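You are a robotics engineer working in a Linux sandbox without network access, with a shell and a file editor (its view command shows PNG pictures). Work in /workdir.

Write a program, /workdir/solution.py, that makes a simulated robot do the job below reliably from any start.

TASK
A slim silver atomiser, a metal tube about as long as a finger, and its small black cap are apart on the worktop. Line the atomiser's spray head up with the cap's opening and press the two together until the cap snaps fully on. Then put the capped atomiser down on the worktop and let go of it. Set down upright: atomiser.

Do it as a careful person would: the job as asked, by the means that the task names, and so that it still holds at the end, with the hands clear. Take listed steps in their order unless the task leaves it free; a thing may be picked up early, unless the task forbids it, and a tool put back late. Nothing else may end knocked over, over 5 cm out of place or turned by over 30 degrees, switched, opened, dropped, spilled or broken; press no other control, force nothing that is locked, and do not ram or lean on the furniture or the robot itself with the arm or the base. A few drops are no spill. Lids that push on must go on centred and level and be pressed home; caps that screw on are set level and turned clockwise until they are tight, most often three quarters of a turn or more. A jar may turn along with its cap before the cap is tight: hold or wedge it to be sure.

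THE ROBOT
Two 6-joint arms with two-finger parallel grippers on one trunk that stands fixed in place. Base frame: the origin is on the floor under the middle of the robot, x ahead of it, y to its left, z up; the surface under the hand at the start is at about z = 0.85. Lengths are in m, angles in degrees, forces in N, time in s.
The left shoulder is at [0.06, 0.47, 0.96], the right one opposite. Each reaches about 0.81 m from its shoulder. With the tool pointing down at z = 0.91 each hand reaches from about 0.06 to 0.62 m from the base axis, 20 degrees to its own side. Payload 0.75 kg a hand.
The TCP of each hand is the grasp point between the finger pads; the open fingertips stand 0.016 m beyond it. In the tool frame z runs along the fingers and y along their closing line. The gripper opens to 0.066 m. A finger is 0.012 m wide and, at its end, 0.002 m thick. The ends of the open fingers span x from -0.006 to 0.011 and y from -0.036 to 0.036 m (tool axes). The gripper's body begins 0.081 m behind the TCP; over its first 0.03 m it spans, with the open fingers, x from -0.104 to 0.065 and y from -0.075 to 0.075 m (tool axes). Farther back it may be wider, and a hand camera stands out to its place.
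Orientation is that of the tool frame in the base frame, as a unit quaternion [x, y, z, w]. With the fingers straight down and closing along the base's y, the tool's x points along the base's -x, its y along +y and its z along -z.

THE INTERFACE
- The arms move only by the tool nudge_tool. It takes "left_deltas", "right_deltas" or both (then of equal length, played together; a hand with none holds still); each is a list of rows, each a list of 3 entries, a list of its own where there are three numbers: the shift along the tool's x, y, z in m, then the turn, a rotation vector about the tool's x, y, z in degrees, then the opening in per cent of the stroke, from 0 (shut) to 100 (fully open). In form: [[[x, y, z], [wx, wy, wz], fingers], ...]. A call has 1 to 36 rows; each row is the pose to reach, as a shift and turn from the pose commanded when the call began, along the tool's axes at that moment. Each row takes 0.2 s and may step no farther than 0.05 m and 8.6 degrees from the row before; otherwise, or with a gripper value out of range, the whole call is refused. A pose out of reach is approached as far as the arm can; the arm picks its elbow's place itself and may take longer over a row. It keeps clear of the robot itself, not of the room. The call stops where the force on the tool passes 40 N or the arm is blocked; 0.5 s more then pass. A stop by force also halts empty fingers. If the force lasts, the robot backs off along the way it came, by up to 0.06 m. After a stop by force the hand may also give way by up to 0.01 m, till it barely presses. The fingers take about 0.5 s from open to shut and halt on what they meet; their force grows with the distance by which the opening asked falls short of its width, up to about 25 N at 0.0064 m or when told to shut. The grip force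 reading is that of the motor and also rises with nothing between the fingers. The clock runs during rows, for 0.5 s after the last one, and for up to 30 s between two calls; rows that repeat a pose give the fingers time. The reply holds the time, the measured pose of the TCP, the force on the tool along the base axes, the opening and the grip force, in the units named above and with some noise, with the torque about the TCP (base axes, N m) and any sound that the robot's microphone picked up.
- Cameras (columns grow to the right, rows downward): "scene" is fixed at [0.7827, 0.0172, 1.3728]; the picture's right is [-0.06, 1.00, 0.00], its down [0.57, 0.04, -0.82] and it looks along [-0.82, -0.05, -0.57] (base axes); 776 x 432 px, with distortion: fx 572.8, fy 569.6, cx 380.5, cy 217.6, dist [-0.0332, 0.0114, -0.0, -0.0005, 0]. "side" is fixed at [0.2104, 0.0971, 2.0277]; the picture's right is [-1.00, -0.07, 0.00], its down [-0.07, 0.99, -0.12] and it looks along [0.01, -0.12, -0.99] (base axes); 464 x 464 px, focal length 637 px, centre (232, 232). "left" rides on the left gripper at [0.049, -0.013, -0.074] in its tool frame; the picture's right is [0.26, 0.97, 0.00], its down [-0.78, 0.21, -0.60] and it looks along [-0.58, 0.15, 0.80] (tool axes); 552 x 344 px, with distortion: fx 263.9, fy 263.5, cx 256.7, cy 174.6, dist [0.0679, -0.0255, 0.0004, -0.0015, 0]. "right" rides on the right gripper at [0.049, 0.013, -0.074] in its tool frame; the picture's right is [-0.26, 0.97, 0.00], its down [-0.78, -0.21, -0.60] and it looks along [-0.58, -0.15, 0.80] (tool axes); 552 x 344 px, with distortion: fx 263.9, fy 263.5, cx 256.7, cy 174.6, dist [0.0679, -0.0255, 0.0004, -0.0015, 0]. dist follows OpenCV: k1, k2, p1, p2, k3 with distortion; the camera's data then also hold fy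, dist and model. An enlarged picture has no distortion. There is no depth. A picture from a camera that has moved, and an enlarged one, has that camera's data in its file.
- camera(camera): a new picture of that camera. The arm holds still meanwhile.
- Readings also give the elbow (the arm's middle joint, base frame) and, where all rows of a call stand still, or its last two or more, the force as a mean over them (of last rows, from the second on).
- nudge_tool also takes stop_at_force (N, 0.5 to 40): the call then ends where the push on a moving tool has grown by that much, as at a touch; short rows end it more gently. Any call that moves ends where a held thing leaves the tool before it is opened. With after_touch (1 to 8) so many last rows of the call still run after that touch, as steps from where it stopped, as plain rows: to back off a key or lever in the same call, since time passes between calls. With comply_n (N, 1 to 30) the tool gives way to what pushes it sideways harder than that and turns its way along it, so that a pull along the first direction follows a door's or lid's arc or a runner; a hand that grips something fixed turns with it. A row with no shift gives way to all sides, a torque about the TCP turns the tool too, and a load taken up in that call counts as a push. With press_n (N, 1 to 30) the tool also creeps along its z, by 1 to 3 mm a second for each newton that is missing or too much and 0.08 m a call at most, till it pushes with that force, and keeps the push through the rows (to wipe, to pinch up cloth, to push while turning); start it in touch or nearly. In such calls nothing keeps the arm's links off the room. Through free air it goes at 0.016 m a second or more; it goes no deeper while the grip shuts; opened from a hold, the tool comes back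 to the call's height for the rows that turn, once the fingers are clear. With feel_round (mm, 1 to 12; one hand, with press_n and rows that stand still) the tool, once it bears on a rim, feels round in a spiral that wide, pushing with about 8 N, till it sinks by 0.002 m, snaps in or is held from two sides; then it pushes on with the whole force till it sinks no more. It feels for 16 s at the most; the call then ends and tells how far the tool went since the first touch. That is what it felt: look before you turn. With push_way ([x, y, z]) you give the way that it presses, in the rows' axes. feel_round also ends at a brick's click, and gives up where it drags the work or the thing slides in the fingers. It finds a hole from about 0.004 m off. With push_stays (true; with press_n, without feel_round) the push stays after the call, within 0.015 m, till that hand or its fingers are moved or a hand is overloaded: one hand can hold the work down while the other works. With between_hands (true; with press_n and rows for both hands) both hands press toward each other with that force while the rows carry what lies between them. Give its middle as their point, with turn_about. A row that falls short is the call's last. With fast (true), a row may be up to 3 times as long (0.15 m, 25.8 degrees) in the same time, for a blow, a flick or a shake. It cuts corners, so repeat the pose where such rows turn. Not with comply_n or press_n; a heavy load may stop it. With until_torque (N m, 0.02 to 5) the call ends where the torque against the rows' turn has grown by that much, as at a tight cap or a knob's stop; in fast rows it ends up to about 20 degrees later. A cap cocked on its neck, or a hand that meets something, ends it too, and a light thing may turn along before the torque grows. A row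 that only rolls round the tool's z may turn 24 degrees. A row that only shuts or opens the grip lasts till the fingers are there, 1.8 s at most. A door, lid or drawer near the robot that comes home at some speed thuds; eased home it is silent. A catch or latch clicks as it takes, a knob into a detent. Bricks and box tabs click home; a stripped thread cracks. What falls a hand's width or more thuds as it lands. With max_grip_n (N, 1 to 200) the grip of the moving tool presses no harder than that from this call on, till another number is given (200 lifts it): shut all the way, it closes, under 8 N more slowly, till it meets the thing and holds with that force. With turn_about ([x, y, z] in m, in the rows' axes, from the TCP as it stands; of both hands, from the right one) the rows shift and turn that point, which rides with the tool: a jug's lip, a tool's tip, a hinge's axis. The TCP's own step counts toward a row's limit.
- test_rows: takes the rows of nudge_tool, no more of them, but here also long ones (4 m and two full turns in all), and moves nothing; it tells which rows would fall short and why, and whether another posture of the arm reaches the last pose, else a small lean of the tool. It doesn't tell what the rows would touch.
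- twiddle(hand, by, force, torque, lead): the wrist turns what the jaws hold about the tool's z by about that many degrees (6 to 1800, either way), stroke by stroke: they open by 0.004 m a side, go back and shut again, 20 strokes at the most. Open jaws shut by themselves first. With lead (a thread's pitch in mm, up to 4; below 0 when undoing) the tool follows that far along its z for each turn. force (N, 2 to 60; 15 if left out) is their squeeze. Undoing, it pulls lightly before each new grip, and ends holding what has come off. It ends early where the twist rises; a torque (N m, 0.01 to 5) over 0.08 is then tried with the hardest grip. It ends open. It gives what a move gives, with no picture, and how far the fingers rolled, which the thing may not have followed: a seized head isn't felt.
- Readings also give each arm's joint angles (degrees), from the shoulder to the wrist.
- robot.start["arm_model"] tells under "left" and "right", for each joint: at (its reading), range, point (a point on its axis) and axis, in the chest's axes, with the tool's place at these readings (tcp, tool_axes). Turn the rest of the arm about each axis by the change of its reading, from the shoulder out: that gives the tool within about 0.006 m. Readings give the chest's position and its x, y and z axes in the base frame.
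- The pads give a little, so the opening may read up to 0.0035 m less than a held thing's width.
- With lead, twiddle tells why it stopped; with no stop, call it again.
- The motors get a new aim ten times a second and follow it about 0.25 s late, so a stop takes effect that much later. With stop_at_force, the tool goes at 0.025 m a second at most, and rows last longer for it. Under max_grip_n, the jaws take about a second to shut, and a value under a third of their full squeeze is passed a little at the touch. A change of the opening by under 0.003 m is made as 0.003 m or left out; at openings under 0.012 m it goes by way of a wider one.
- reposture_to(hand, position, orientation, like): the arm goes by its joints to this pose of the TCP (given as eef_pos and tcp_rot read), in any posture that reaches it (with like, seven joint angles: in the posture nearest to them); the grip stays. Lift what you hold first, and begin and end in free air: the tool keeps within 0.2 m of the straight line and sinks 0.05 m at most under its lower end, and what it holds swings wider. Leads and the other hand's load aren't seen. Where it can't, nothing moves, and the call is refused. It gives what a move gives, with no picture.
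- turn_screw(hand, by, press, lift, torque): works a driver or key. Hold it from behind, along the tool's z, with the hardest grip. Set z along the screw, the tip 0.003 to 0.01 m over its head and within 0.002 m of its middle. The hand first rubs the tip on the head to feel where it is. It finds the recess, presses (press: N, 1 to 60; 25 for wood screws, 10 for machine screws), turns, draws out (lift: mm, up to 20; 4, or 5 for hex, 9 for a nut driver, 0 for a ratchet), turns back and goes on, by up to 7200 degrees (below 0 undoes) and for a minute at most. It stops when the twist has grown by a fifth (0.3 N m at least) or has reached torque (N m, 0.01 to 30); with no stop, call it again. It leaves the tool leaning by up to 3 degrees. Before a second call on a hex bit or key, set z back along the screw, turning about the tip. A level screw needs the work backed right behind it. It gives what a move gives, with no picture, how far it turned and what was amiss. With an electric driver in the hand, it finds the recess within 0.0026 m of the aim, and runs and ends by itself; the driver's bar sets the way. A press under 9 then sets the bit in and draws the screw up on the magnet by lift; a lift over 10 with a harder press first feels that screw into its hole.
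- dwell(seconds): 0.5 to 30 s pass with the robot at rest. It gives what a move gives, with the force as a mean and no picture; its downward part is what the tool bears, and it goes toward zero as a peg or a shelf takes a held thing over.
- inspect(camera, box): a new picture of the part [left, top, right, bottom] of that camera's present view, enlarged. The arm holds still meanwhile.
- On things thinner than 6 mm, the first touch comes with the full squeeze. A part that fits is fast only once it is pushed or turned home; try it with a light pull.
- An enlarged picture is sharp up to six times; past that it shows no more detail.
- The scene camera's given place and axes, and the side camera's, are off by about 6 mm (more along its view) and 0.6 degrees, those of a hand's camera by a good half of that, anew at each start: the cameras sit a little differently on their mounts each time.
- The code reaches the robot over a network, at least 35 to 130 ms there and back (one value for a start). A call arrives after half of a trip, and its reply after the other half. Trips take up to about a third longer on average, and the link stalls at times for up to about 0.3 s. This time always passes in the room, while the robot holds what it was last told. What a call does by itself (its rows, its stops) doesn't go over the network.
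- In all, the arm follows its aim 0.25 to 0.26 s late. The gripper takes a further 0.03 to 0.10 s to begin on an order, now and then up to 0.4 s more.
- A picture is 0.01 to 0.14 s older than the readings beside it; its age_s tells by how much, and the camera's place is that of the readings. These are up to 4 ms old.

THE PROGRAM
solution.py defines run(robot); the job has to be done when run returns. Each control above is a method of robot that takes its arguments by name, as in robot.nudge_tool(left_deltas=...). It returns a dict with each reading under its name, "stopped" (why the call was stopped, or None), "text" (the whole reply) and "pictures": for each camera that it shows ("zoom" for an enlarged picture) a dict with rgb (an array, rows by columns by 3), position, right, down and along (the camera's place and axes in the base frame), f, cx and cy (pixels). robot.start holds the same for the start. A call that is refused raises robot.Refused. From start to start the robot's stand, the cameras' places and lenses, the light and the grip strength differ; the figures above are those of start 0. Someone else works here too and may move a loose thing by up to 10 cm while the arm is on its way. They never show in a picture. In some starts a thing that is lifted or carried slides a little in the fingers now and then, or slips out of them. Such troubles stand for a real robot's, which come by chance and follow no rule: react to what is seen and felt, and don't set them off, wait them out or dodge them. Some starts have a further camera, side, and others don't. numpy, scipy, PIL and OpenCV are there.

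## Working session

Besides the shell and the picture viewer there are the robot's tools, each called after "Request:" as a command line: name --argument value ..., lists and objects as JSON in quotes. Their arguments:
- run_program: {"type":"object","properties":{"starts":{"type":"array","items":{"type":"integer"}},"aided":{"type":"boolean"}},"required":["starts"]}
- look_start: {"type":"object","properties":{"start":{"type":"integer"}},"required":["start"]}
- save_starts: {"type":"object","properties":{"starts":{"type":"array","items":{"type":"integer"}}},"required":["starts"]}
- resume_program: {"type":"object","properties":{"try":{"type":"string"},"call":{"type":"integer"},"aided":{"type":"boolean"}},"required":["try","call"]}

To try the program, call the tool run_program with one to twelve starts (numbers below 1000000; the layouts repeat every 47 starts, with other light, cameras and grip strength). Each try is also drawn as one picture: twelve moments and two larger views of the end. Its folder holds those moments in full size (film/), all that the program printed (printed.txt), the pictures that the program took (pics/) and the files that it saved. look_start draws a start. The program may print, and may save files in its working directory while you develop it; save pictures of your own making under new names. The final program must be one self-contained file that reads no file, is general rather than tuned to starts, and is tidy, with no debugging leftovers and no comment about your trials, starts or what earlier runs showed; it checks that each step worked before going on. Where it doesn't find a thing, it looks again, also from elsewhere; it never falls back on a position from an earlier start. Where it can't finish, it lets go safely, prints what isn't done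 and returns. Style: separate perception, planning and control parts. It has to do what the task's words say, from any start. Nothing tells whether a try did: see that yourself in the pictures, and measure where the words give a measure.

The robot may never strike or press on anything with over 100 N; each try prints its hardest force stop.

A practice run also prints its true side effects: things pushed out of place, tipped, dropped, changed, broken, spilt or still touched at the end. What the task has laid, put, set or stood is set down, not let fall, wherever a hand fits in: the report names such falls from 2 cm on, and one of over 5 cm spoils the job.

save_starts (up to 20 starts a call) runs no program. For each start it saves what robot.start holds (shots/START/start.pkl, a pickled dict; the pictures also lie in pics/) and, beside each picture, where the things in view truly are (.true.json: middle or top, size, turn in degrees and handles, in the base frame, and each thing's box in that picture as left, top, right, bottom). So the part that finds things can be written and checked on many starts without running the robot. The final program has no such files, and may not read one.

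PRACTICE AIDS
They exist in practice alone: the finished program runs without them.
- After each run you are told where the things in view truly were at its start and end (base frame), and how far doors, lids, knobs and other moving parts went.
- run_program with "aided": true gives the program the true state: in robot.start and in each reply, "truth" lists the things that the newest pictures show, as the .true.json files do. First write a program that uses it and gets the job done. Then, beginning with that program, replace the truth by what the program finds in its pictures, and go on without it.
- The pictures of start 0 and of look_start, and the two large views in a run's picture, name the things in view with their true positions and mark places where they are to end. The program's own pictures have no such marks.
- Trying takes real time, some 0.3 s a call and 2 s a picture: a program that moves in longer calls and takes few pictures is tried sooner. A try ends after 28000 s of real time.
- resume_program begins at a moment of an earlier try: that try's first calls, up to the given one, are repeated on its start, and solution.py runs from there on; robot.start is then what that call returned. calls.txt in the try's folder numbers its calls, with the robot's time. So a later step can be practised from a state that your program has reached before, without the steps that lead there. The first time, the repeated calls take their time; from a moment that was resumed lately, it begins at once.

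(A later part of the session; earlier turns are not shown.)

Request:
run_program --starts '[3,5]' --aided true

```text
start 3: the program ran to its end; ended at 177 s after 116 calls; force stops 0; side effects: none; picture: runs/019_start3/film.png
truly, at the start (base frame, m): atomiser middle [0.367, -0.05, 0.858], turned -90.0 degrees; worktop top [0.63, -0.17, 0.85], turned -90.0 degrees; atomiser cap middle [0.4, 0.08, 0.862], turned -90.0 degrees; cereal bowl middle [0.61, 0.22, 0.884], turned -90.0 degrees; sponge middle [0.58, 0.38, 0.866]; slice of bread middle [0.629, 0.019, 0.863]; side plate middle [0.63, 0.02, 0.86], turned -90.0 degrees; kitchen scale tare button middle [0.554, -0.255, 0.869], slid to -0.0 (shut 0.0, open 0.002); top left drawer middle [0.492, 0.278, 0.689], slid to 0.0 (shut 0.0, open 0.4); dish brush middle [0.735, 0.24, 0.87], turned -87.0 degrees; kitchen scale middle [0.64, -0.2, 0.859], turned -90.0 degrees
truly, at the end (base frame, m): atomiser middle [0.366, -0.042, 0.893], turned -176.0 degrees; worktop top [0.63, -0.17, 0.85], turned -90.0 degrees; atomiser cap middle [0.366, -0.042, 0.929], turned -99.0 degrees; kitchen scale tare button middle [0.554, -0.255, 0.869], slid to -0.0 (shut 0.0, open 0.002); tumbler middle [0.565, -0.39, 0.896], turned -90.0 degrees; sponge middle [0.58, 0.38, 0.866]; cereal bowl middle [0.61, 0.22, 0.884], turned -90.0 degrees; kitchen scale middle [0.64, -0.2, 0.859], turned -90.0 degrees; top left drawer middle [0.492, 0.278, 0.689], slid to 0.0 (shut 0.0, open 0.4); top right drawer middle [0.492, -0.168, 0.689], slid to 0.0 (shut 0.0, open 0.4); mug middle [0.575, -0.56, 0.897], turned -110.0 degrees; toaster cancel button middle [0.675, -0.39, 0.888], slid to -0.0 (shut 0.0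, open 0.002)
truly, parts that move: kitchen scale tare button slides from 0 (shut) to 2 (open) mm: -0 at the start, -0 to -0 on the way, -0 at the end; top left drawer slides from 0 (shut) to 400 (open) mm: 0 at the start, 0 to 0 on the way, 0 at the end; top right drawer slides from 0 (shut) to 400 (open) mm: 0 at the start, 0 to 0 on the way, 0 at the end; toaster cancel button slides from 0 (shut) to 2 (open) mm: -0 at the start, -0 to -0 on the way, -0 at the end
The atomiser is capped and stands on the worktop. [116]
calls 116 pics 38 cpu 24 t 177.4

start 5: the program ran to its end; ended at 424 s after 330 calls; force stops 0; side effects: none; picture: runs/019_start5/film.png
truly, at the start (base frame, m): atomiser middle [0.317, -0.1, 0.858], turned -90.0 degrees; worktop top [0.58, -0.22, 0.85], turned -90.0 degrees; atomiser cap middle [0.35, 0.03, 0.862], turned -90.0 degrees; kitchen scale tare button middle [0.504, -0.305, 0.869], slid to -0.0 (shut 0.0, open 0.002); cereal bowl middle [0.56, 0.17, 0.884], turned -90.0 degrees; kitchen scale middle [0.59, -0.25, 0.859], turned -90.0 degrees; slice of bread middle [0.579, -0.03, 0.863]; side plate middle [0.58, -0.03, 0.86], turned -90.0 degrees; tumbler middle [0.515, -0.44, 0.896], turned -90.0 degrees; sponge middle [0.53, 0.33, 0.866]; top right drawer middle [0.442, -0.218, 0.689], slid to 0.0 (shut 0.0, open 0.4); top left drawer middle [0.442, 0.228, 0.689], slid to 0.0 (shut 0.0, open 0.4); dish brush middle [0.685, 0.19, 0.87], turned -87.0 degrees; toaster cancel button middle [0.625, -0.44, 0.888], slid to -0.0 (shut 0.0, open 0.002); toaster browning dial middle [0.622, -0.5, 0.888], turned to 100.0 degrees (shut 0.0, open 250.0); tea bag middle [0.722, -0.05, 0.854], turned -84.0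 degrees
truly, at the end (base frame, m): atomiser middle [0.292, -0.093, 0.893], turned -101.0 degrees; worktop top [0.58, -0.22, 0.85], turned -90.0 degrees; atomiser cap middle [0.292, -0.093, 0.929], turned -97.0 degrees; kitchen scale tare button middle [0.504, -0.305, 0.869], slid to -0.0 (shut 0.0, open 0.002); sponge middle [0.53, 0.33, 0.866]; tumbler middle [0.515, -0.44, 0.896], turned -90.0 degrees; cereal bowl middle [0.56, 0.17, 0.884], turned -90.0 degrees; kitchen scale middle [0.59, -0.25, 0.859], turned -90.0 degrees; top right drawer middle [0.442, -0.218, 0.689], slid to 0.0 (shut 0.0, open 0.4); top left drawer middle [0.442, 0.228, 0.689], slid to 0.0 (shut 0.0, open 0.4); toaster cancel button middle [0.625, -0.44, 0.888], slid to -0.0 (shut 0.0, open 0.002); slice of bread middle [0.579, -0.03, 0.863]; side plate middle [0.58, -0.03, 0.86], turned -90.0 degrees; toaster browning dial middle [0.622, -0.5, 0.888], turned to 100.0 degrees (shut 0.0, open 250.0); mug middle [0.525, -0.61, 0.897], turned -110.0 degrees; sink plug middle [0.66, 0.38, 0.863], turned -90.0 degrees
truly, parts that move: kitchen scale tare button slides from 0 (shut) to 2 (open) mm: -0 at the start, -0 to -0 on the way, -0 at the end; top right drawer slides from 0 (shut) to 400 (open) mm: 0 at the start, 0 to 0 on the way, 0 at the end; top left drawer slides from 0 (shut) to 400 (open) mm: 0 at the start, 0 to 0 on the way, 0 at the end; toaster cancel button slides from 0 (shut) to 2 (open) mm: -0 at the start, -0 to -0 on the way, -0 at the end; toaster browning dial turns from 0 (shut) to 250 (open) degrees: 100 at the start, 100 to 100 on the way, 100 at the end
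Starting over: the atomiser is no longer in front of the right hand. [11]
Starting over: the atomiser has moved. [14]
Starting over: the atomiser is no longer in front of the right hand. [37]
Starting over: the atomiser is no longer in front of the right hand. [59]
Starting over: the atomiser is no longer in front of the right hand. [84]
Starting over: the atomiser is no longer in front of the right hand. [108]
Starting over: the atomiser is no longer in front of the right hand. [132]
Starting over: the atomiser is no longer in front of the right hand. [157]
Starting over: the atomiser is no longer in front of the right hand. [180]
Starting over: the atomiser had to be laid within easier reach. [222]
The atomiser is capped and stands on the worktop. [330]
calls 330 pics 110 cpu 72 t 424.2
```

```bash
cd /workdir && ls && wc -l src/*.py harness.py && cat mk.sh tr.sh ed.py && ls runs | tail -8
```

```text
dev.py
e1.py
e10.py
e11.py
e12.py
e13.py
e14.py
e15.py
e16.py
e2.py
e3.py
e4.py
e5.py
e6.py
e7.py
e8.py
e9.py
ed.py
f1.py
f2.py
f3.py
f4.py
f5.py
f6.py
f7.py
fingers.pkl
harness.py
kin.py
last.sh
lg.py
lib0.py
m.png
m0.png
m1.png
m2.png
mk.sh
mont.py
old
pics
plot.py
probe.py
runs
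shots
solution.py
src
start0
tab.py
tr.sh
v1.py
vw.py
  123 src/p0_head.py
  310 src/p1_fit.py
   85 src/p2_map.py
  119 src/p3_cam.py
  224 src/p4_plan.py
  254 src/p5_arm.py
  381 src/p6_job.py
   61 harness.py
 1557 total
#!/bin/bash
cd /workdir; if [ "$1" = final ]; then cat src/p*.py > solution.py; else cat src/p*.py harness.py $@ > solution.py; fi; python -c "import solution" && wc -l solution.py
#!/bin/bash
# tr.sh start from to : compact trace
d=$(ls -d /workdir/runs/*_start$1 | tail -1); [[ $1 == *_* ]] && d=/workdir/runs/$1
awk -v a=$2 -v b=$3 '/^[0-9]/{n=$1} n>=a && n<=b' $d/trace.txt | sed -E "s#^([0-9]+ (t[0-9]+ )?)[a-z_]+/([a-z_]+/[a-z_]+)#\1\3#; s/'atomiser cap', /C/; s/'atomiser', /A/; s/array//g; s/  +/ /g; s/ inspect//; s/\.0,/,/g" | grep -v "${4:-^zzz}" | cut -c1-150
def sub(f,a,b):
    f='/workdir/src/'+f;s=open(f).read();assert s.count(a)>=1,(f,a);open(f,'w').write(s.replace(a,b,1))
def cut(f,a,b,new):
    f='/workdir/src/'+f;s=open(f).read();i=s.index(a);j=s.index(b,i) if b else len(s);open(f,'w').write(s[:i]+new+s[j:])
017_start5
017_start6
017_start7
017_start8
018_start3
018_start5
019_start3
019_start5
```

```bash
cd /workdir && cat src/p6_job.py
```

```text
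class Job:
    """The steps of the task. After a mishap they begin again and skip what is already in place."""

    ATTEMPTS = 14
    SEATED = TUBE_LENGTH - SHOULDER

    def __init__(self, robot):
        self.link = Link(robot)
        self.hands = left, right = Hand(self.link, "left"), Hand(self.link, "right")
        left.other, right.other = right, left
        self.fixed = [Camera(self.link, name) for name in ("scene", "side") if name in robot.start["pictures"]]
        self.holder = self.capper = self.spots = self.layout = None
        self.resting, self.false_leads = {}, []
        self.atomiser = TUBE
        self.snapped = False
        self.standing = False
        # The true vertical in the capper's readings, as the standing cap showed it.
        self.capper_up = None

    def run(self):
        for _ in range(self.ATTEMPTS):
            try:
                self.back_off()
                self.choose_hands()
                if not self.snapped:
                    self.hold_upright()
                    self.put_cap_on()
                self.put_down()
                print("The atomiser is capped and stands on the worktop.")
                return
            except Mishap as mishap:
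                print(f"Starting over: {mishap}.")
        self.give_up()

    # ---- finding

    def sightings(self, shapes):
        """Searches from ever more places: the fixed cameras, these again with the free hands away, those hands' cameras."""
        def search(cameras):
            return (camera.find(shape) for camera in cameras for shape in shapes)

        free = [hand for hand in self.hands if not hand.held]
        yield from search(self.fixed)
        for hand in free:
            hand.park()
        yield from search(self.fixed)
        for hand in free:
            for frame in lookout_frames(hand.kinematics):
                hand.swing_to(frame)
                yield from search([hand.camera])
            hand.park()

    def locate(self, *shapes):
        """A resting part of one of the shapes: as last seen, else the first clear sighting, else the best faint one."""
        key = shapes[0].black
        if not self.resting.get(key):
            found = []
            for part in filter(None, self.sightings(shapes)):
                doubts = sum(distance(part.middle, place) < 0.03 for place in self.false_leads)
                found.append(part._replace(score=part.score - 0.1 * doubts))
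                if found[-1].score > CLEARLY_SEEN + 0.1 * key:
                    break
            if not found:
                raise Mishap(f"the {shapes[0].name} is nowhere to be seen")
            self.resting[key] = max(found, key=lambda part: part.score)
        return self.resting[key]

    def choose_hands(self):
        """The hand on the tube's side holds it, the other one brings the cap."""
        if self.holder:
            return
        tube, cap = self.locate(TUBE), self.locate(CAP)
        self.spots = rank_spots([TopView(View(camera.first)) for camera in self.fixed], [tube, cap])
        self.capper, self.holder = self.hands if tube.middle[1] < cap.middle[1] else self.hands[::-1]

    def plan(self, cap=None):
        layout = plan_layout(self.holder.kinematics, self.capper.kinematics, self.spots, cap)
        if layout is None:
            raise Mishap("there is no place for both hands to work")
        return layout

    # ---- taking and laying down

    def pick_up(self, hand, part, grip_for):
        """Go to a resting part, look for it afresh, take it and lift it. Returns it as it rested."""
        key = part.shape.black
        if not hand.other.held:
            hand.other.park()
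        hand.opening = 100.0
        for _ in range(3):
            hand.swing_to(stand_off(part, grip_for(part)))
            before, part = part, hand.camera.find(part.shape, part.middle)
            self.resting[key] = part
            if not part:
                self.false_leads.append(before.middle)
                raise Mishap(f"the {before.shape.name} is not where it was")
            miss, twist = distance(level(part.middle), level(before.middle)), grip_for(part).angle_to(grip_for(before))
            if miss > 0.04 or twist > 25 * DEG:
                raise Mishap(f"the {part.shape.name} has moved")
            if miss < 0.015 and part.score > CLEARLY_SEEN:
                break
        part = hand.close_in(part, grip_for)
        hand.grasp(part)
        self.resting[key] = None
        hand.shift(0.05 * UP)
        return part

    def lay_down(self, hand, owner):
        """Lay what the hand holds on a free spot, the way that its owner takes it best."""
        others = [part for part in self.resting.values() if part] + ([hand.other.load] if hand.other.held else [])
        for spot in self.spots:
            frame = lying_frame(hand.held, spot + 0.045 * UP, owner.kinematics.bearing(spot) + owner.kinematics.side * 35 * DEG)
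            if (all(distance(level(part.middle), level(spot)) > 0.1 for part in others)
                    and Hull(frame, hand.held).gap(hand.other.hull) > 0.05 and hand.kinematics.reaches(frame)):
                hand.shift(max(0.04 - hand.hull.height, 0) * UP)
                hand.swing_to(frame)
                break
        hand.lower_to_touch(hand.hull.height + 0.03)
        hand.let_go()

    def fetch(self, hand, part, toward):
        """Take a part in the working grip. One that lies awkwardly for that is laid anew first, by either hand."""
        if can_take(hand.kinematics, part, working_grip(part, toward)):
            return self.pick_up(hand, part, lambda seen: working_grip(seen, toward))
        for helper in (hand, hand.other):
            bearing = helper.kinematics.bearing(part.middle)
            if can_take(helper.kinematics, part, plain_grip(part, bearing)):
                if helper.held:
                    self.lay_down(helper, helper)
                self.pick_up(helper, part, lambda seen: plain_grip(seen, bearing))
                self.lay_down(helper, hand)
                raise Mishap(f"the {part.shape.name} had to be laid within easier reach")
        self.resting[part.shape.black] = None
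        raise Mishap(f"the {part.shape.name} is out of reach")

    def check_grip(self, hand):
        if not hand.look_at_load():
            name = hand.held.shape.name
            self.lay_down(hand, hand)
            raise Mishap(f"the {name} had shifted in the fingers")

    # ---- the tube

    def hold_upright(self):
        """End with the holder standing the atomiser on the worktop, clear of the cap."""
        holder = self.holder
        cap = self.locate(CAP) if self.atomiser is TUBE and not self.capper.held else None
        if holder.held and self.standing and not (cap and not leaves_room(holder.frame, holder.load, self.capper.kinematics, cap)):
            return
        self.standing, self.layout = False, self.plan(cap)
        if not holder.held:
            if self.capper.held:
                self.capper.park()
            part = self.locate(CAPPED) if self.snapped else self.locate(*{self.atomiser: 0, TUBE: 0})
            self.atomiser = part.shape
            self.fetch(holder, part, self.layout.holder_toward)
        elif holder.hull.height < 0.03:
            holder.shift(0.045 * UP)
        self.check_grip(holder)
        holder.swing_to(upright_frame(holder.held, self.layout.spot + 0.035 * UP, UP, self.layout.holder_toward))
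        self.stand()
        holder.press(-4 * UP)

    def true_axis(self):
        """The held atomiser's axis in the room. The arm's readings of it are some degrees off, so other cameras weigh in."""
        tube = self.holder.load
        estimates = [(tube.axis, np.eye(3), np.full(3, 4 * DEG))]
        witnesses = [(self.fixed[0], UP, 0.8 * DEG)]
        if self.capper_up is not None and distance(self.capper.frame.p, tube.top) < 0.12:
            witnesses.append((self.capper.camera, self.capper_up, 1.5 * DEG))
        for camera, up, error in witnesses:
            if camera.field.shows(tube.middle):
                view = camera.close_up(tube.ends, 0.03)
                seen = fit_part(view, tube, np.eye(3) * 0.01, np.eye(3)[:2] * 4 * DEG)
                if seen.score > SEEN + 0.05 and angle_between(seen.axis, tube.axis) < 14 * DEG:
                    estimates.append((turn_onto(up, UP) @ seen.axis, sight_axes(view, seen), np.array([error, 8 * DEG, 8 * DEG])))
        return unit(weighted_mean(estimates))

    def stand(self):
        """Straighten the atomiser, which is held just above the worktop, and lower it onto its foot."""
        holder = self.holder
        self.check_grip(holder)
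        holder.move(holder.frame.turned(turn_onto(self.true_axis(), UP), holder.load.foot))
        if not holder.lower_to_touch(0.07):
            raise Mishap("the atomiser does not meet the worktop")
        self.standing = True

    def put_down(self):
        holder = self.holder
        if holder.held and self.standing:
            self.standing = False
            holder.shift(0.02 * UP)
            self.stand()
        else:
            self.hold_upright()
            holder.press(np.zeros(3))
        self.capper.park()
        self.check_grip(holder)
        atomiser, self.standing = holder.load, False
        holder.let_go()
        seen = holder.camera.check(atomiser, 4 * MM)
        holder.shift(0.08 * UP)
        holder.park()
        if not seen or angle_between(seen.axis, UP) > 15 * DEG:
            seen = self.locate(CAPPED)
            if not seen.standing:
                raise Mishap("the atomiser has fallen over")

    # ---- the cap

    def over_head(self, tube, gap):
        """The capper's frame with the cap in line with the tube, this far above the head."""
        return upright_frame(self.capper.held, tube.at(TUBE_LENGTH + gap), tube.axis, self.layout.capper_toward)

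    def find_head(self):
        """Carry the cap toward the tube and find that in the capper's own readings, which differ from the holder's."""
        capper, toward = self.capper, self.layout.capper_toward
        tube = Part(TUBE, level(self.holder.load.foot) + TABLE_Z * UP, UP if self.capper_up is None else self.capper_up)
        back, aside = -heading(toward), heading(toward + capper.kinematics.side * np.pi / 2)

        def look(gap, offset, spread):
            frame = self.over_head(tube, gap).shifted(offset)
            capper.shift(max(frame.p[2] - capper.frame.p[2], 0) * UP)
            capper.swing_to(frame)
            view = capper.camera.close_up([tube.at(0.04), tube.top], 0.01 + 2.5 * spread)
            return fit_upright(view, tube, spread, SHOULDER, behind=capper.load)

        self.check_grip(capper)
        looks = (look(gap, 0.11 * back + side * aside, 0.012) for gap, side in ((0.048, 0.04), (0.03, 0.06), (0.06, -0.04)))
        tube = next((seen for seen in looks if seen.score > SEEN + 0.05), None)
        tube = tube and look(0.024, 0.04 * back, 6 * MM)
        if not tube or tube.score < SEEN:
            self.standing = False
            raise Mishap("the spray head is not in the capper's view")
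        return tube

    def sight(self, tube, spread):
        """Look at cap and head from both hands. Returns the tube in the capper's readings, the cap's offset and its lean."""
        capper, holder = self.capper, self.holder
        sightings = []
        view = capper.camera.close_up([tube.at(0.055), capper.load.top], 0.01 + spread)
        cap = fit_held(view, capper.load, grip_of(capper.held)[0], 0.7)
        if cap.score < SEEN:
            self.check_grip(capper)
            raise Mishap("the cap has shifted in the fingers")
        capper.held = capper.frame.inverse() @ cap
        head = fit_upright(view, tube, spread, 0.08, behind=cap)
        if head.score > SEEN + 0.05:
            tube = head
            sightings.append((view, head, cap, 0.7 * DEG))

        def cap_over(own):
            rotation = turn_onto(tube.axis, own.axis)
            return Frame(own.top - rotation @ tube.top, rotation) @ cap

        view = holder.camera.close_up([holder.load.at(0.05), cap_over(holder.load).at(0.015)], 0.012)
        own = fit_held(view, holder.load, grip_of(holder.held)[0], 0.5)
        if own.score > SEEN:
            holder.held = holder.frame.inverse() @ own
            seen = fit_upright(view, cap_over(own), 3 * MM, 0, behind=own, opening=True)
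            if seen.score > SEEN + 0.05:
                sightings.append((view, own, seen, 2 * DEG))
        if not sightings:
            raise Mishap("cap and spray head are not both in view")
        offset, cap_axis = cap_over_head(sightings)
        axis = turn_onto(cap_axis, UP) @ cap.axis
        top = cap.foot - turn_onto(UP, axis) @ offset
        return Part(TUBE, top - TUBE_LENGTH * axis, axis), offset, angle_between(cap_axis, UP)

    def line_up(self):
        """Bring the cap in line just over the head, always coming from above. Returns the tube and the gap left."""
        tube = self.find_head()
        self.capper.move(self.over_head(tube, 0.028), self.over_head(tube, 0.012), step=5 * MM)
        for attempt in range(6):
            tube, offset, lean = self.sight(tube, 3 * MM if attempt else 4 * MM)
            if attempt == 5 or offset[2] < 7 * MM and np.linalg.norm(offset[:2]) < 0.7 * MM and lean < 3 * DEG:
                break
            from_above = [self.over_head(tube, 0.02)] if offset[2] < 7 * MM else []
            self.capper.move(*from_above, self.over_head(tube, 4 * MM), step=3 * MM)
        return tube, offset[2]

    def slip_on(self):
        """Lower the cap over the head, feeling round for the opening if it bears on it. Returns the way down."""
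        capper = self.capper
        tube, gap = self.line_up()
        down = -turn_onto(UP if self.capper_up is None else self.capper_up, UP) @ tube.axis

        def is_on():
            return self.link.snap_heard or (tube.top - capper.load.foot) @ tube.axis > self.SEATED - 6 * MM

        self.link.snap_heard = False
        capper.lower_to_touch(gap + self.SEATED + 4 * MM, down, self.over_head(tube, gap), 3 * MM)
        if not is_on():
            capper.send([capper.aim] * 10, press_n=12, feel_round=5, push_way=(capper.aim.R.T @ down).tolist())
            capper.aim = capper.frame
            capper.press(np.zeros(3))
        if not is_on():
            raise Mishap("the cap does not go over the spray head")
        return down

    def press_home(self, down):
        for force in (8, 12, 16):
            if not self.link.snap_heard:
                self.capper.press(force * down)
        self.capper.press(np.zeros(3))
        self.snapped = self.link.snap_heard

    def press_on_top(self):
        """Snap a cap that sits loosely on the atomiser with the shut fingertips."""
        capper, toward = self.capper, self.layout.capper_toward
        atomiser = self.holder.load
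        cap = Part(CAP, atomiser.at(SHOULDER), atomiser.axis)
        capper.swing_to(stand_off(cap, working_grip(cap, toward), 0.6))
        for share, spread in ((0.3, 0.01), (None, 4 * MM)):
            view = capper.camera.close_up(cap.ends, RADIUS + 2.5 * spread)
            cap = fit_part(view, cap, np.eye(3) * spread, np.eye(3)[:2] * 3 * DEG)
            if cap.score < SEEN:
                self.atomiser = TUBE
                self.holder.held = self.holder.held._replace(shape=TUBE)
                raise Mishap("the cap is not on the atomiser")
            if share:
                capper.move(stand_off(cap, working_grip(cap, toward), share))
        axes = capper.frame.R
        above = Frame(cap.top + 0.015 * UP - axes @ Fingers.TIP, axes)
        capper.shift(max(above.p[2] + 0.01 - capper.frame.p[2], 0) * UP)
        capper.set_opening(0)
        capper.move(above.shifted(0.01 * UP), above, step=5 * MM)
        self.link.snap_heard = False
        capper.lower_to_touch(0.025, step=3 * MM)
        self.press_home(-UP)
        capper.shift(0.025 * UP)
        capper.move(stand_off(cap, working_grip(cap, toward), 0.6))

    def put_cap_on(self):
        capper = self.capper
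        if self.atomiser is TUBE:
            if not capper.held:
                cap = self.locate(CAP)
                cap = self.fetch(capper, cap, side_approach(capper.kinematics, cap.middle))
                self.capper_up = cap.axis if cap.standing else None
            self.press_home(self.slip_on())
            self.atomiser = CAPPED
            self.holder.held = self.holder.held._replace(shape=CAPPED)
            capper.let_go()
        if not self.snapped:
            self.press_on_top()
        if not self.snapped:
            raise Mishap("the cap has not snapped on")

    # ---- after a mishap

    def back_off(self):
        """Take the capper up and away from the head, and empty hands off the worktop."""
        if self.holder and not self.holder.held:
            self.standing = False
        for hand in self.hands:
            if not hand.held and hand.opening < 75:
                hand.set_opening(75)
            if not (hand is self.holder and self.standing):
                near_other = hand.hull.gap(hand.other.hull) < 0.03
                if near_other or hand.hull.height < 0.02:
                    hand.shift(0.05 * UP)

    def give_up(self):
        """Leave the parts on the worktop and the hands clear."""
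        for hand in self.hands:
            try:
                if hand is self.holder and hand.held and self.standing:
                    hand.let_go()
                elif hand.held:
                    self.lay_down(hand, hand)
                hand.park()
            except Mishap as mishap:
                print(f"While letting go: {mishap}.")
        print("Not done: " + ("the capped atomiser may not be standing." if self.snapped else "the cap is not snapped onto the atomiser."))


def run(robot):
    Job(robot).run()
```

```bash
cd /workdir && cat src/p0_head.py src/p5_arm.py
```

```text
"""Cap a slim atomiser with two hands and stand it upright on the worktop.

One hand takes the tube and holds it upright with its foot on the worktop. The other takes the cap,
centres it over the spray head under both hand cameras and presses it home. The capped tube is then
lifted, put down and let go. All lengths are in metres, all forces in newtons.
"""
from collections import namedtuple

import cv2
import numpy as np
from scipy.spatial.transform import Rotation

MM = 0.001
DEG = np.pi / 180
UP = np.array([0.0, 0.0, 1.0])
TABLE_Z = 0.85

# The parts as stacks of cylinders (radius, from, to) along their axes. The tube's axis runs from its
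# foot to its head, the cap's from its opening to its closed end.
RADIUS = 7.75 * MM
SHOULDER = 66.3 * MM
TUBE_LENGTH = 86 * MM
CAP_LENGTH = 25 * MM
BORE = 6.0 * MM
Shape = namedtuple("Shape", "name sections black")
TUBE = Shape("atomiser", ((RADIUS, 0, SHOULDER), (5.2 * MM, SHOULDER, 78.5 * MM), (4.2 * MM, 78.5 * MM, TUBE_LENGTH)), False)
CAP = Shape("cap", ((RADIUS, 0, CAP_LENGTH),), True)
CAPPED = Shape("capped atomiser", ((RADIUS, 0, SHOULDER), (RADIUS, SHOULDER, SHOULDER + CAP_LENGTH)), False)


# ======================================================================================= geometry

def unit(v):
    return np.asarray(v, float) / np.linalg.norm(v, axis=-1, keepdims=True)


def level(v):
    """The horizontal part of a vector."""
    return np.array([v[0], v[1], 0.0])


def distance(a, b):
    return np.linalg.norm(a - b, axis=-1)


def azimuth(v):
    return np.arctan2(v[1], v[0])


def heading(angle):
    return np.array([np.cos(angle), np.sin(angle), 0.0])


def angle_between(a, b):
    return np.arctan2(np.linalg.norm(np.cross(a, b)), np.dot(a, b))


def turn(rotvec):
    return cv2.Rodrigues(np.asarray(rotvec, float))[0]


def rotvec(matrix):
    return Rotation.from_matrix(matrix).as_rotvec()


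def turn_onto(a, b):
    """The smallest rotation that takes direction a to direction b."""
    normal = np.cross(a, b)
    return turn(normal / (np.linalg.norm(normal) + 1e-12) * angle_between(a, b))


class Frame(namedtuple("Frame", "p R")):
    """A place and the matrix of its axes."""

    def __matmul__(self, other):
        if isinstance(other, Part):
            return other._replace(foot=self.p + self.R @ other.foot, axis=self.R @ other.axis)
        return Frame(self.p + self.R @ other.p, self.R @ other.R)

    def inverse(self):
        return Frame(-self.R.T @ self.p, self.R.T)

    def place(self, points):
        return self.p + points @ self.R.T

    def angle_to(self, other):
        return np.linalg.norm(rotvec(self.R.T @ other.R))

    def shifted(self, by):
        return Frame(self.p + by, self.R)

    def turned(self, rotation, about):
        return Frame(about + rotation @ (self.p - about), rotation @ self.R)


class Part(namedtuple("Part", "shape foot axis score", defaults=(0.0,))):
    """A shape in a pose, and how well a picture bore that out (0 to 1)."""

    @property
    def length(self):
        return self.shape.sections[-1][2]

    @property
    def middle(self):
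        return self.at(self.length / 2)

    @property
    def standing(self):
        return abs(self.axis[2]) > 0.7

    @property
    def top(self):
        return self.at(self.length)

    @property
    def ends(self):
        return [self.foot, self.top]

    def at(self, height):
        return self.foot + height * self.axis

    def reversed(self):
        return self._replace(foot=self.top, axis=-self.axis)


# ======================================================================================== control

class Mishap(Exception):
    """A step did not work out. The job goes on from what is then seen and felt."""


class Link:
    """The robot with its latest readings."""

    def __init__(self, robot):
        self.robot = robot
        self.reading = robot.start
        self.snap_heard = False

    def call(self, control, **arguments):
        try:
            reply = getattr(self.robot, control)(**arguments)
        except self.robot.Refused as refusal:
            raise Mishap(f"{control} was refused: {refusal}") from refusal
        if "left_eef_pos" in reply:
            self.reading = reply
        self.snap_heard |= any(line.startswith("heard") and "snap" in line for line in reply["text"].splitlines())
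        return reply


class Arm:
    """Moves one hand along joint paths, aiming ahead by what the soft joints lose to friction and load."""

    SAG = np.radians([0, -0.35, 0, 0, 0, 0])
    FRICTION = np.radians([0.08, 0.8, 0.25, 0.1, 0.1, 0.05])
    STIFFNESS = np.array([200.0, 216.0, 380.0, 60.0, 165.0, 60.0])

    def __init__(self, link, side):
        self.link, self.side = link, side
        self.kinematics = Kinematics(link.robot.start, side)
        self.aim = self.kinematics.pose(self.joints + self.SAG)
        self.opening = 100.0

    def read(self, name):
        return np.array(self.link.reading[f"{self.side}_{name}"], float)

    @property
    def frame(self):
        return Frame(self.read("eef_pos"), Rotation.from_quat(self.read("tcp_rot")).as_matrix())

    @property
    def joints(self):
        return self.kinematics.approach(self.frame, np.radians(self.read("joint angles"))[Kinematics.JOINTS])[0]

    @property
    def width(self):
        return float(self.read("gripper_width"))

    @property
    def fingers(self):
        return Fingers(self.frame, self.width)

    def send(self, aims, **options):
        """Play the frames as rows. Returns the last reply."""
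        for first in range(0, len(aims), 36):
            batch = aims[first:first + 36]
            steps = [self.aim.inverse() @ aim for aim in batch]
            rows = [[step.p.tolist(), np.degrees(rotvec(step.R)).tolist(), self.opening] for step in steps]
            reply = self.link.call("nudge_tool", **{f"{self.side}_deltas": rows}, **options)
            self.aim = self.frame if reply["stopped"] else batch[-1]
            if reply["stopped"]:
                break
        return reply

    def rows_through(self, aims, stride=0.03):
        """Frames through the joint aims, close enough together to be rows."""
        frames, joints = [self.aim], self.kinematics.approach(self.aim, self.joints)[0]
        for aim in aims:
            for count in range(1, 200):
                more = [self.kinematics.pose(joints + (aim - joints) * k / count) for k in range(1, count + 1)]
                pairs = zip(frames[-1:] + more, more)
                if all(distance(a.p, b.p) < stride and a.angle_to(b) < 8 * DEG for a, b in pairs):
                    break
            frames, joints = frames + more, aim
        return frames[1:]

    def follow(self, path, force=(0, 0, 0), free=True):
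        """Go along a joint path and push with the force at its end.

        Rows are relative, so after a move through free air the aim is tied anew to where the hand came to rest.
        """
        way, last, aims = np.zeros(6), self.joints, []
        for joints in path:
            way, last = np.clip(way + (joints - last) / (0.08 * DEG), -1, 1), joints
            aims.append(joints + self.SAG + way * self.FRICTION)
        aims[-1] = aims[-1] + self.kinematics.chain(last)[1][:3].T @ force / self.STIFFNESS
        rows = self.rows_through(aims)
        reply = self.send(rows + rows[-1:])
        if free and reply["stopped"]:
            raise Mishap(f"the {self.side} arm was stopped: {reply['stopped']}")
        if free:
            joints = self.joints
            lead = np.clip(aims[-1] - self.SAG - joints, -self.FRICTION, self.FRICTION)
            self.aim = self.kinematics.pose(joints + self.SAG + np.where(np.abs(way) == 1, way * self.FRICTION, lead))

    def line_through(self, targets, step):
        start, joints, path = self.frame, self.joints, []
        for target in targets:
            twist = rotvec(target.R @ start.R.T)
            count = int(np.ceil(max(1, distance(target.p, start.p) / step, start.angle_to(target) / (4 * DEG))))
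            for share in np.arange(1, count + 1) / count:
                frame = Frame(start.p + share * (target.p - start.p), turn(share * twist) @ start.R)
                joints = self.kinematics.approach(frame, joints)[0]
                path.append(joints)
            start = target
        return path

    def move(self, *targets, step=0.015):
        """Go straight from target to target through free air."""
        self.follow(self.line_through(targets, step))

    def shift(self, by):
        self.move(self.frame.shifted(by))

    def press(self, force):
        """Push with this force on what the hand bears on; no force eases off."""
        self.follow([self.joints], np.asarray(force, float), free=False)

    def lower_to_touch(self, at_most, way=-UP, start=None, step=4.5 * MM):
        """Go down in short steps till the hand lags or the force grows, then ease off. Tells whether it touched."""
        start, stalled, friction = start or self.frame, 0.0, np.inf
        for count in range(1, int(at_most / step) + 3):
            before = self.frame.p
            self.follow(self.line_through([start.shifted(count * step * way)], step / 2), free=False)
            lost, force = step - (self.frame.p - before) @ way, -self.read("ft_force") @ way
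            stalled = stalled + lost if lost > step / 2 and count > 1 else 0.0
            touched = stalled > 1.3 * step + MM or stalled > 0 and force > friction + 6
            if touched:
                break
            if lost < step / 3:
                friction = min(force, friction + 1)
        self.press(np.zeros(3))
        return touched

    def set_opening(self, opening):
        self.opening = float(opening)
        self.send([self.aim] * 3)


class Hand(Arm):
    """An arm with its camera and the part that it holds, which is kept in the tool's frame."""

    def __init__(self, link, side):
        super().__init__(link, side)
        self.camera = Camera(link, side, self)
        self.held = None
        self.other = None

    @property
    def hull(self):
        return Hull(self.frame, self.held)

    @property
    def load(self):
        self.check_hold()
        return self.frame @ self.held

    def check_hold(self):
        if self.held and not 1.3 * RADIUS < self.width < 2.5 * RADIUS:
            name, self.held = self.held.shape.name, None
            raise Mishap(f"the {name} is not in the {self.side} hand")

    def send(self, aims, **options):
        reply = super().send(aims, **options)
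        self.check_hold()
        return reply

    def swing_to(self, frame):
        """Go to a far or much turned frame, keeping clear of the worktop and the other hand."""
        goal, other = self.kinematics.posture(frame), self.other.hull
        if goal is None:
            raise Mishap(f"the {self.side} arm does not reach its goal")
        ends = [self.hull, Hull(frame, self.held)]
        height, gap = min(0.05, *(hull.height for hull in ends)), min(0.05, *(hull.gap(other) for hull in ends))

        def is_clear(tool):
            hull = Hull(tool, self.held)
            return hull.height > height - 2 * MM and hull.gap(other) > gap - 5 * MM

        for _ in range(3):
            self.follow(self.kinematics.swing(self.joints, goal, is_clear))
            if distance(self.frame.p, frame.p) < 0.02 and self.frame.angle_to(frame) < 4 * DEG:
                return
        raise Mishap(f"the {self.side} arm falls short of its goal")

    def move(self, *targets, **options):
        super().move(*targets, **options)
        if distance(self.frame.p, targets[-1].p) > 0.02:
            self.swing_to(targets[-1])

    def park(self):
        frame = parking_frame(self.kinematics)
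        if distance(self.frame.p, frame.p) > 0.03:
            self.swing_to(frame)

    def close_in(self, part, grip_for):
        """From the stand-off, bring the open fingers round a resting part under the camera. Returns the part as last seen."""
        def look(guess, spread):
            seen = self.camera.check(guess, spread)
            if seen is None:
                raise Mishap(f"the {part.shape.name} is no longer in front of the {self.side} hand")
            return seen, grip_for(seen)

        self.opening = 75.0
        self.move(stand_off(part, grip_for(part), 0.35))
        part, grip = look(part, 6 * MM)
        for attempt in range(3):
            if part.standing:
                self.move(*[stand_off(part, grip, 0.2)] * (attempt > 0), grip, step=6 * MM)
                part, grip = look(part, 3 * MM)
                if distance(self.frame.p, grip.p) < 3 * MM:
                    return part
            else:
                self.move(Frame(level(grip.p) + max(self.frame.p[2], grip.p[2] + 0.02) * UP, grip.R))
                if not self.lower_to_touch(0.055):
                    raise Mishap(f"the {self.side} hand does not find the worktop")
                part, grip = look(part._replace(foot=part.foot + (self.frame.p - grip.p) * UP), 3 * MM)
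                miss = grip.p - self.frame.p
                if abs(miss @ part.axis) < 0.06 * part.length + 1.5 * MM and abs(miss @ grip.R[:, 1]) < 7 * MM:
                    return part
                self.shift(0.03 * UP)
        raise Mishap(f"the {self.side} hand does not settle round the {part.shape.name}")

    def grasp(self, part):
        """Shut the fingers, which centres the part between them."""
        local = self.frame.inverse() @ part
        height, axis = grip_of(local)[0], unit(local.axis * [1, 0, 1])
        self.set_opening(0)
        self.held = Part(part.shape, local.at(height) * [1, 0, 1] - height * axis, axis)
        self.check_hold()

    def look_at_load(self):
        """See anew how the part sits in the fingers. Tells whether it was seen and is still held well."""
        view = self.camera.close_up(self.load.ends, 0.02)
        for slack in (1, 2.5):
            seen = fit_held(view, self.load, grip_of(self.held)[0], slack)
            if seen.score > (CLEARLY_SEEN if slack == 1 else SEEN + 0.05):
                self.held = self.frame.inverse() @ seen
                return well_held(self.held)
        return False

    def let_go(self):
        """Open a little first, so that the part settles between the fingers, then draw back."""
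        standing, self.held = self.load.standing, None
        self.set_opening(30)
        self.set_opening(75)
        self.shift(-0.05 * self.frame.R[:, 2] + 0.01 * UP if standing else 0.06 * UP)
```

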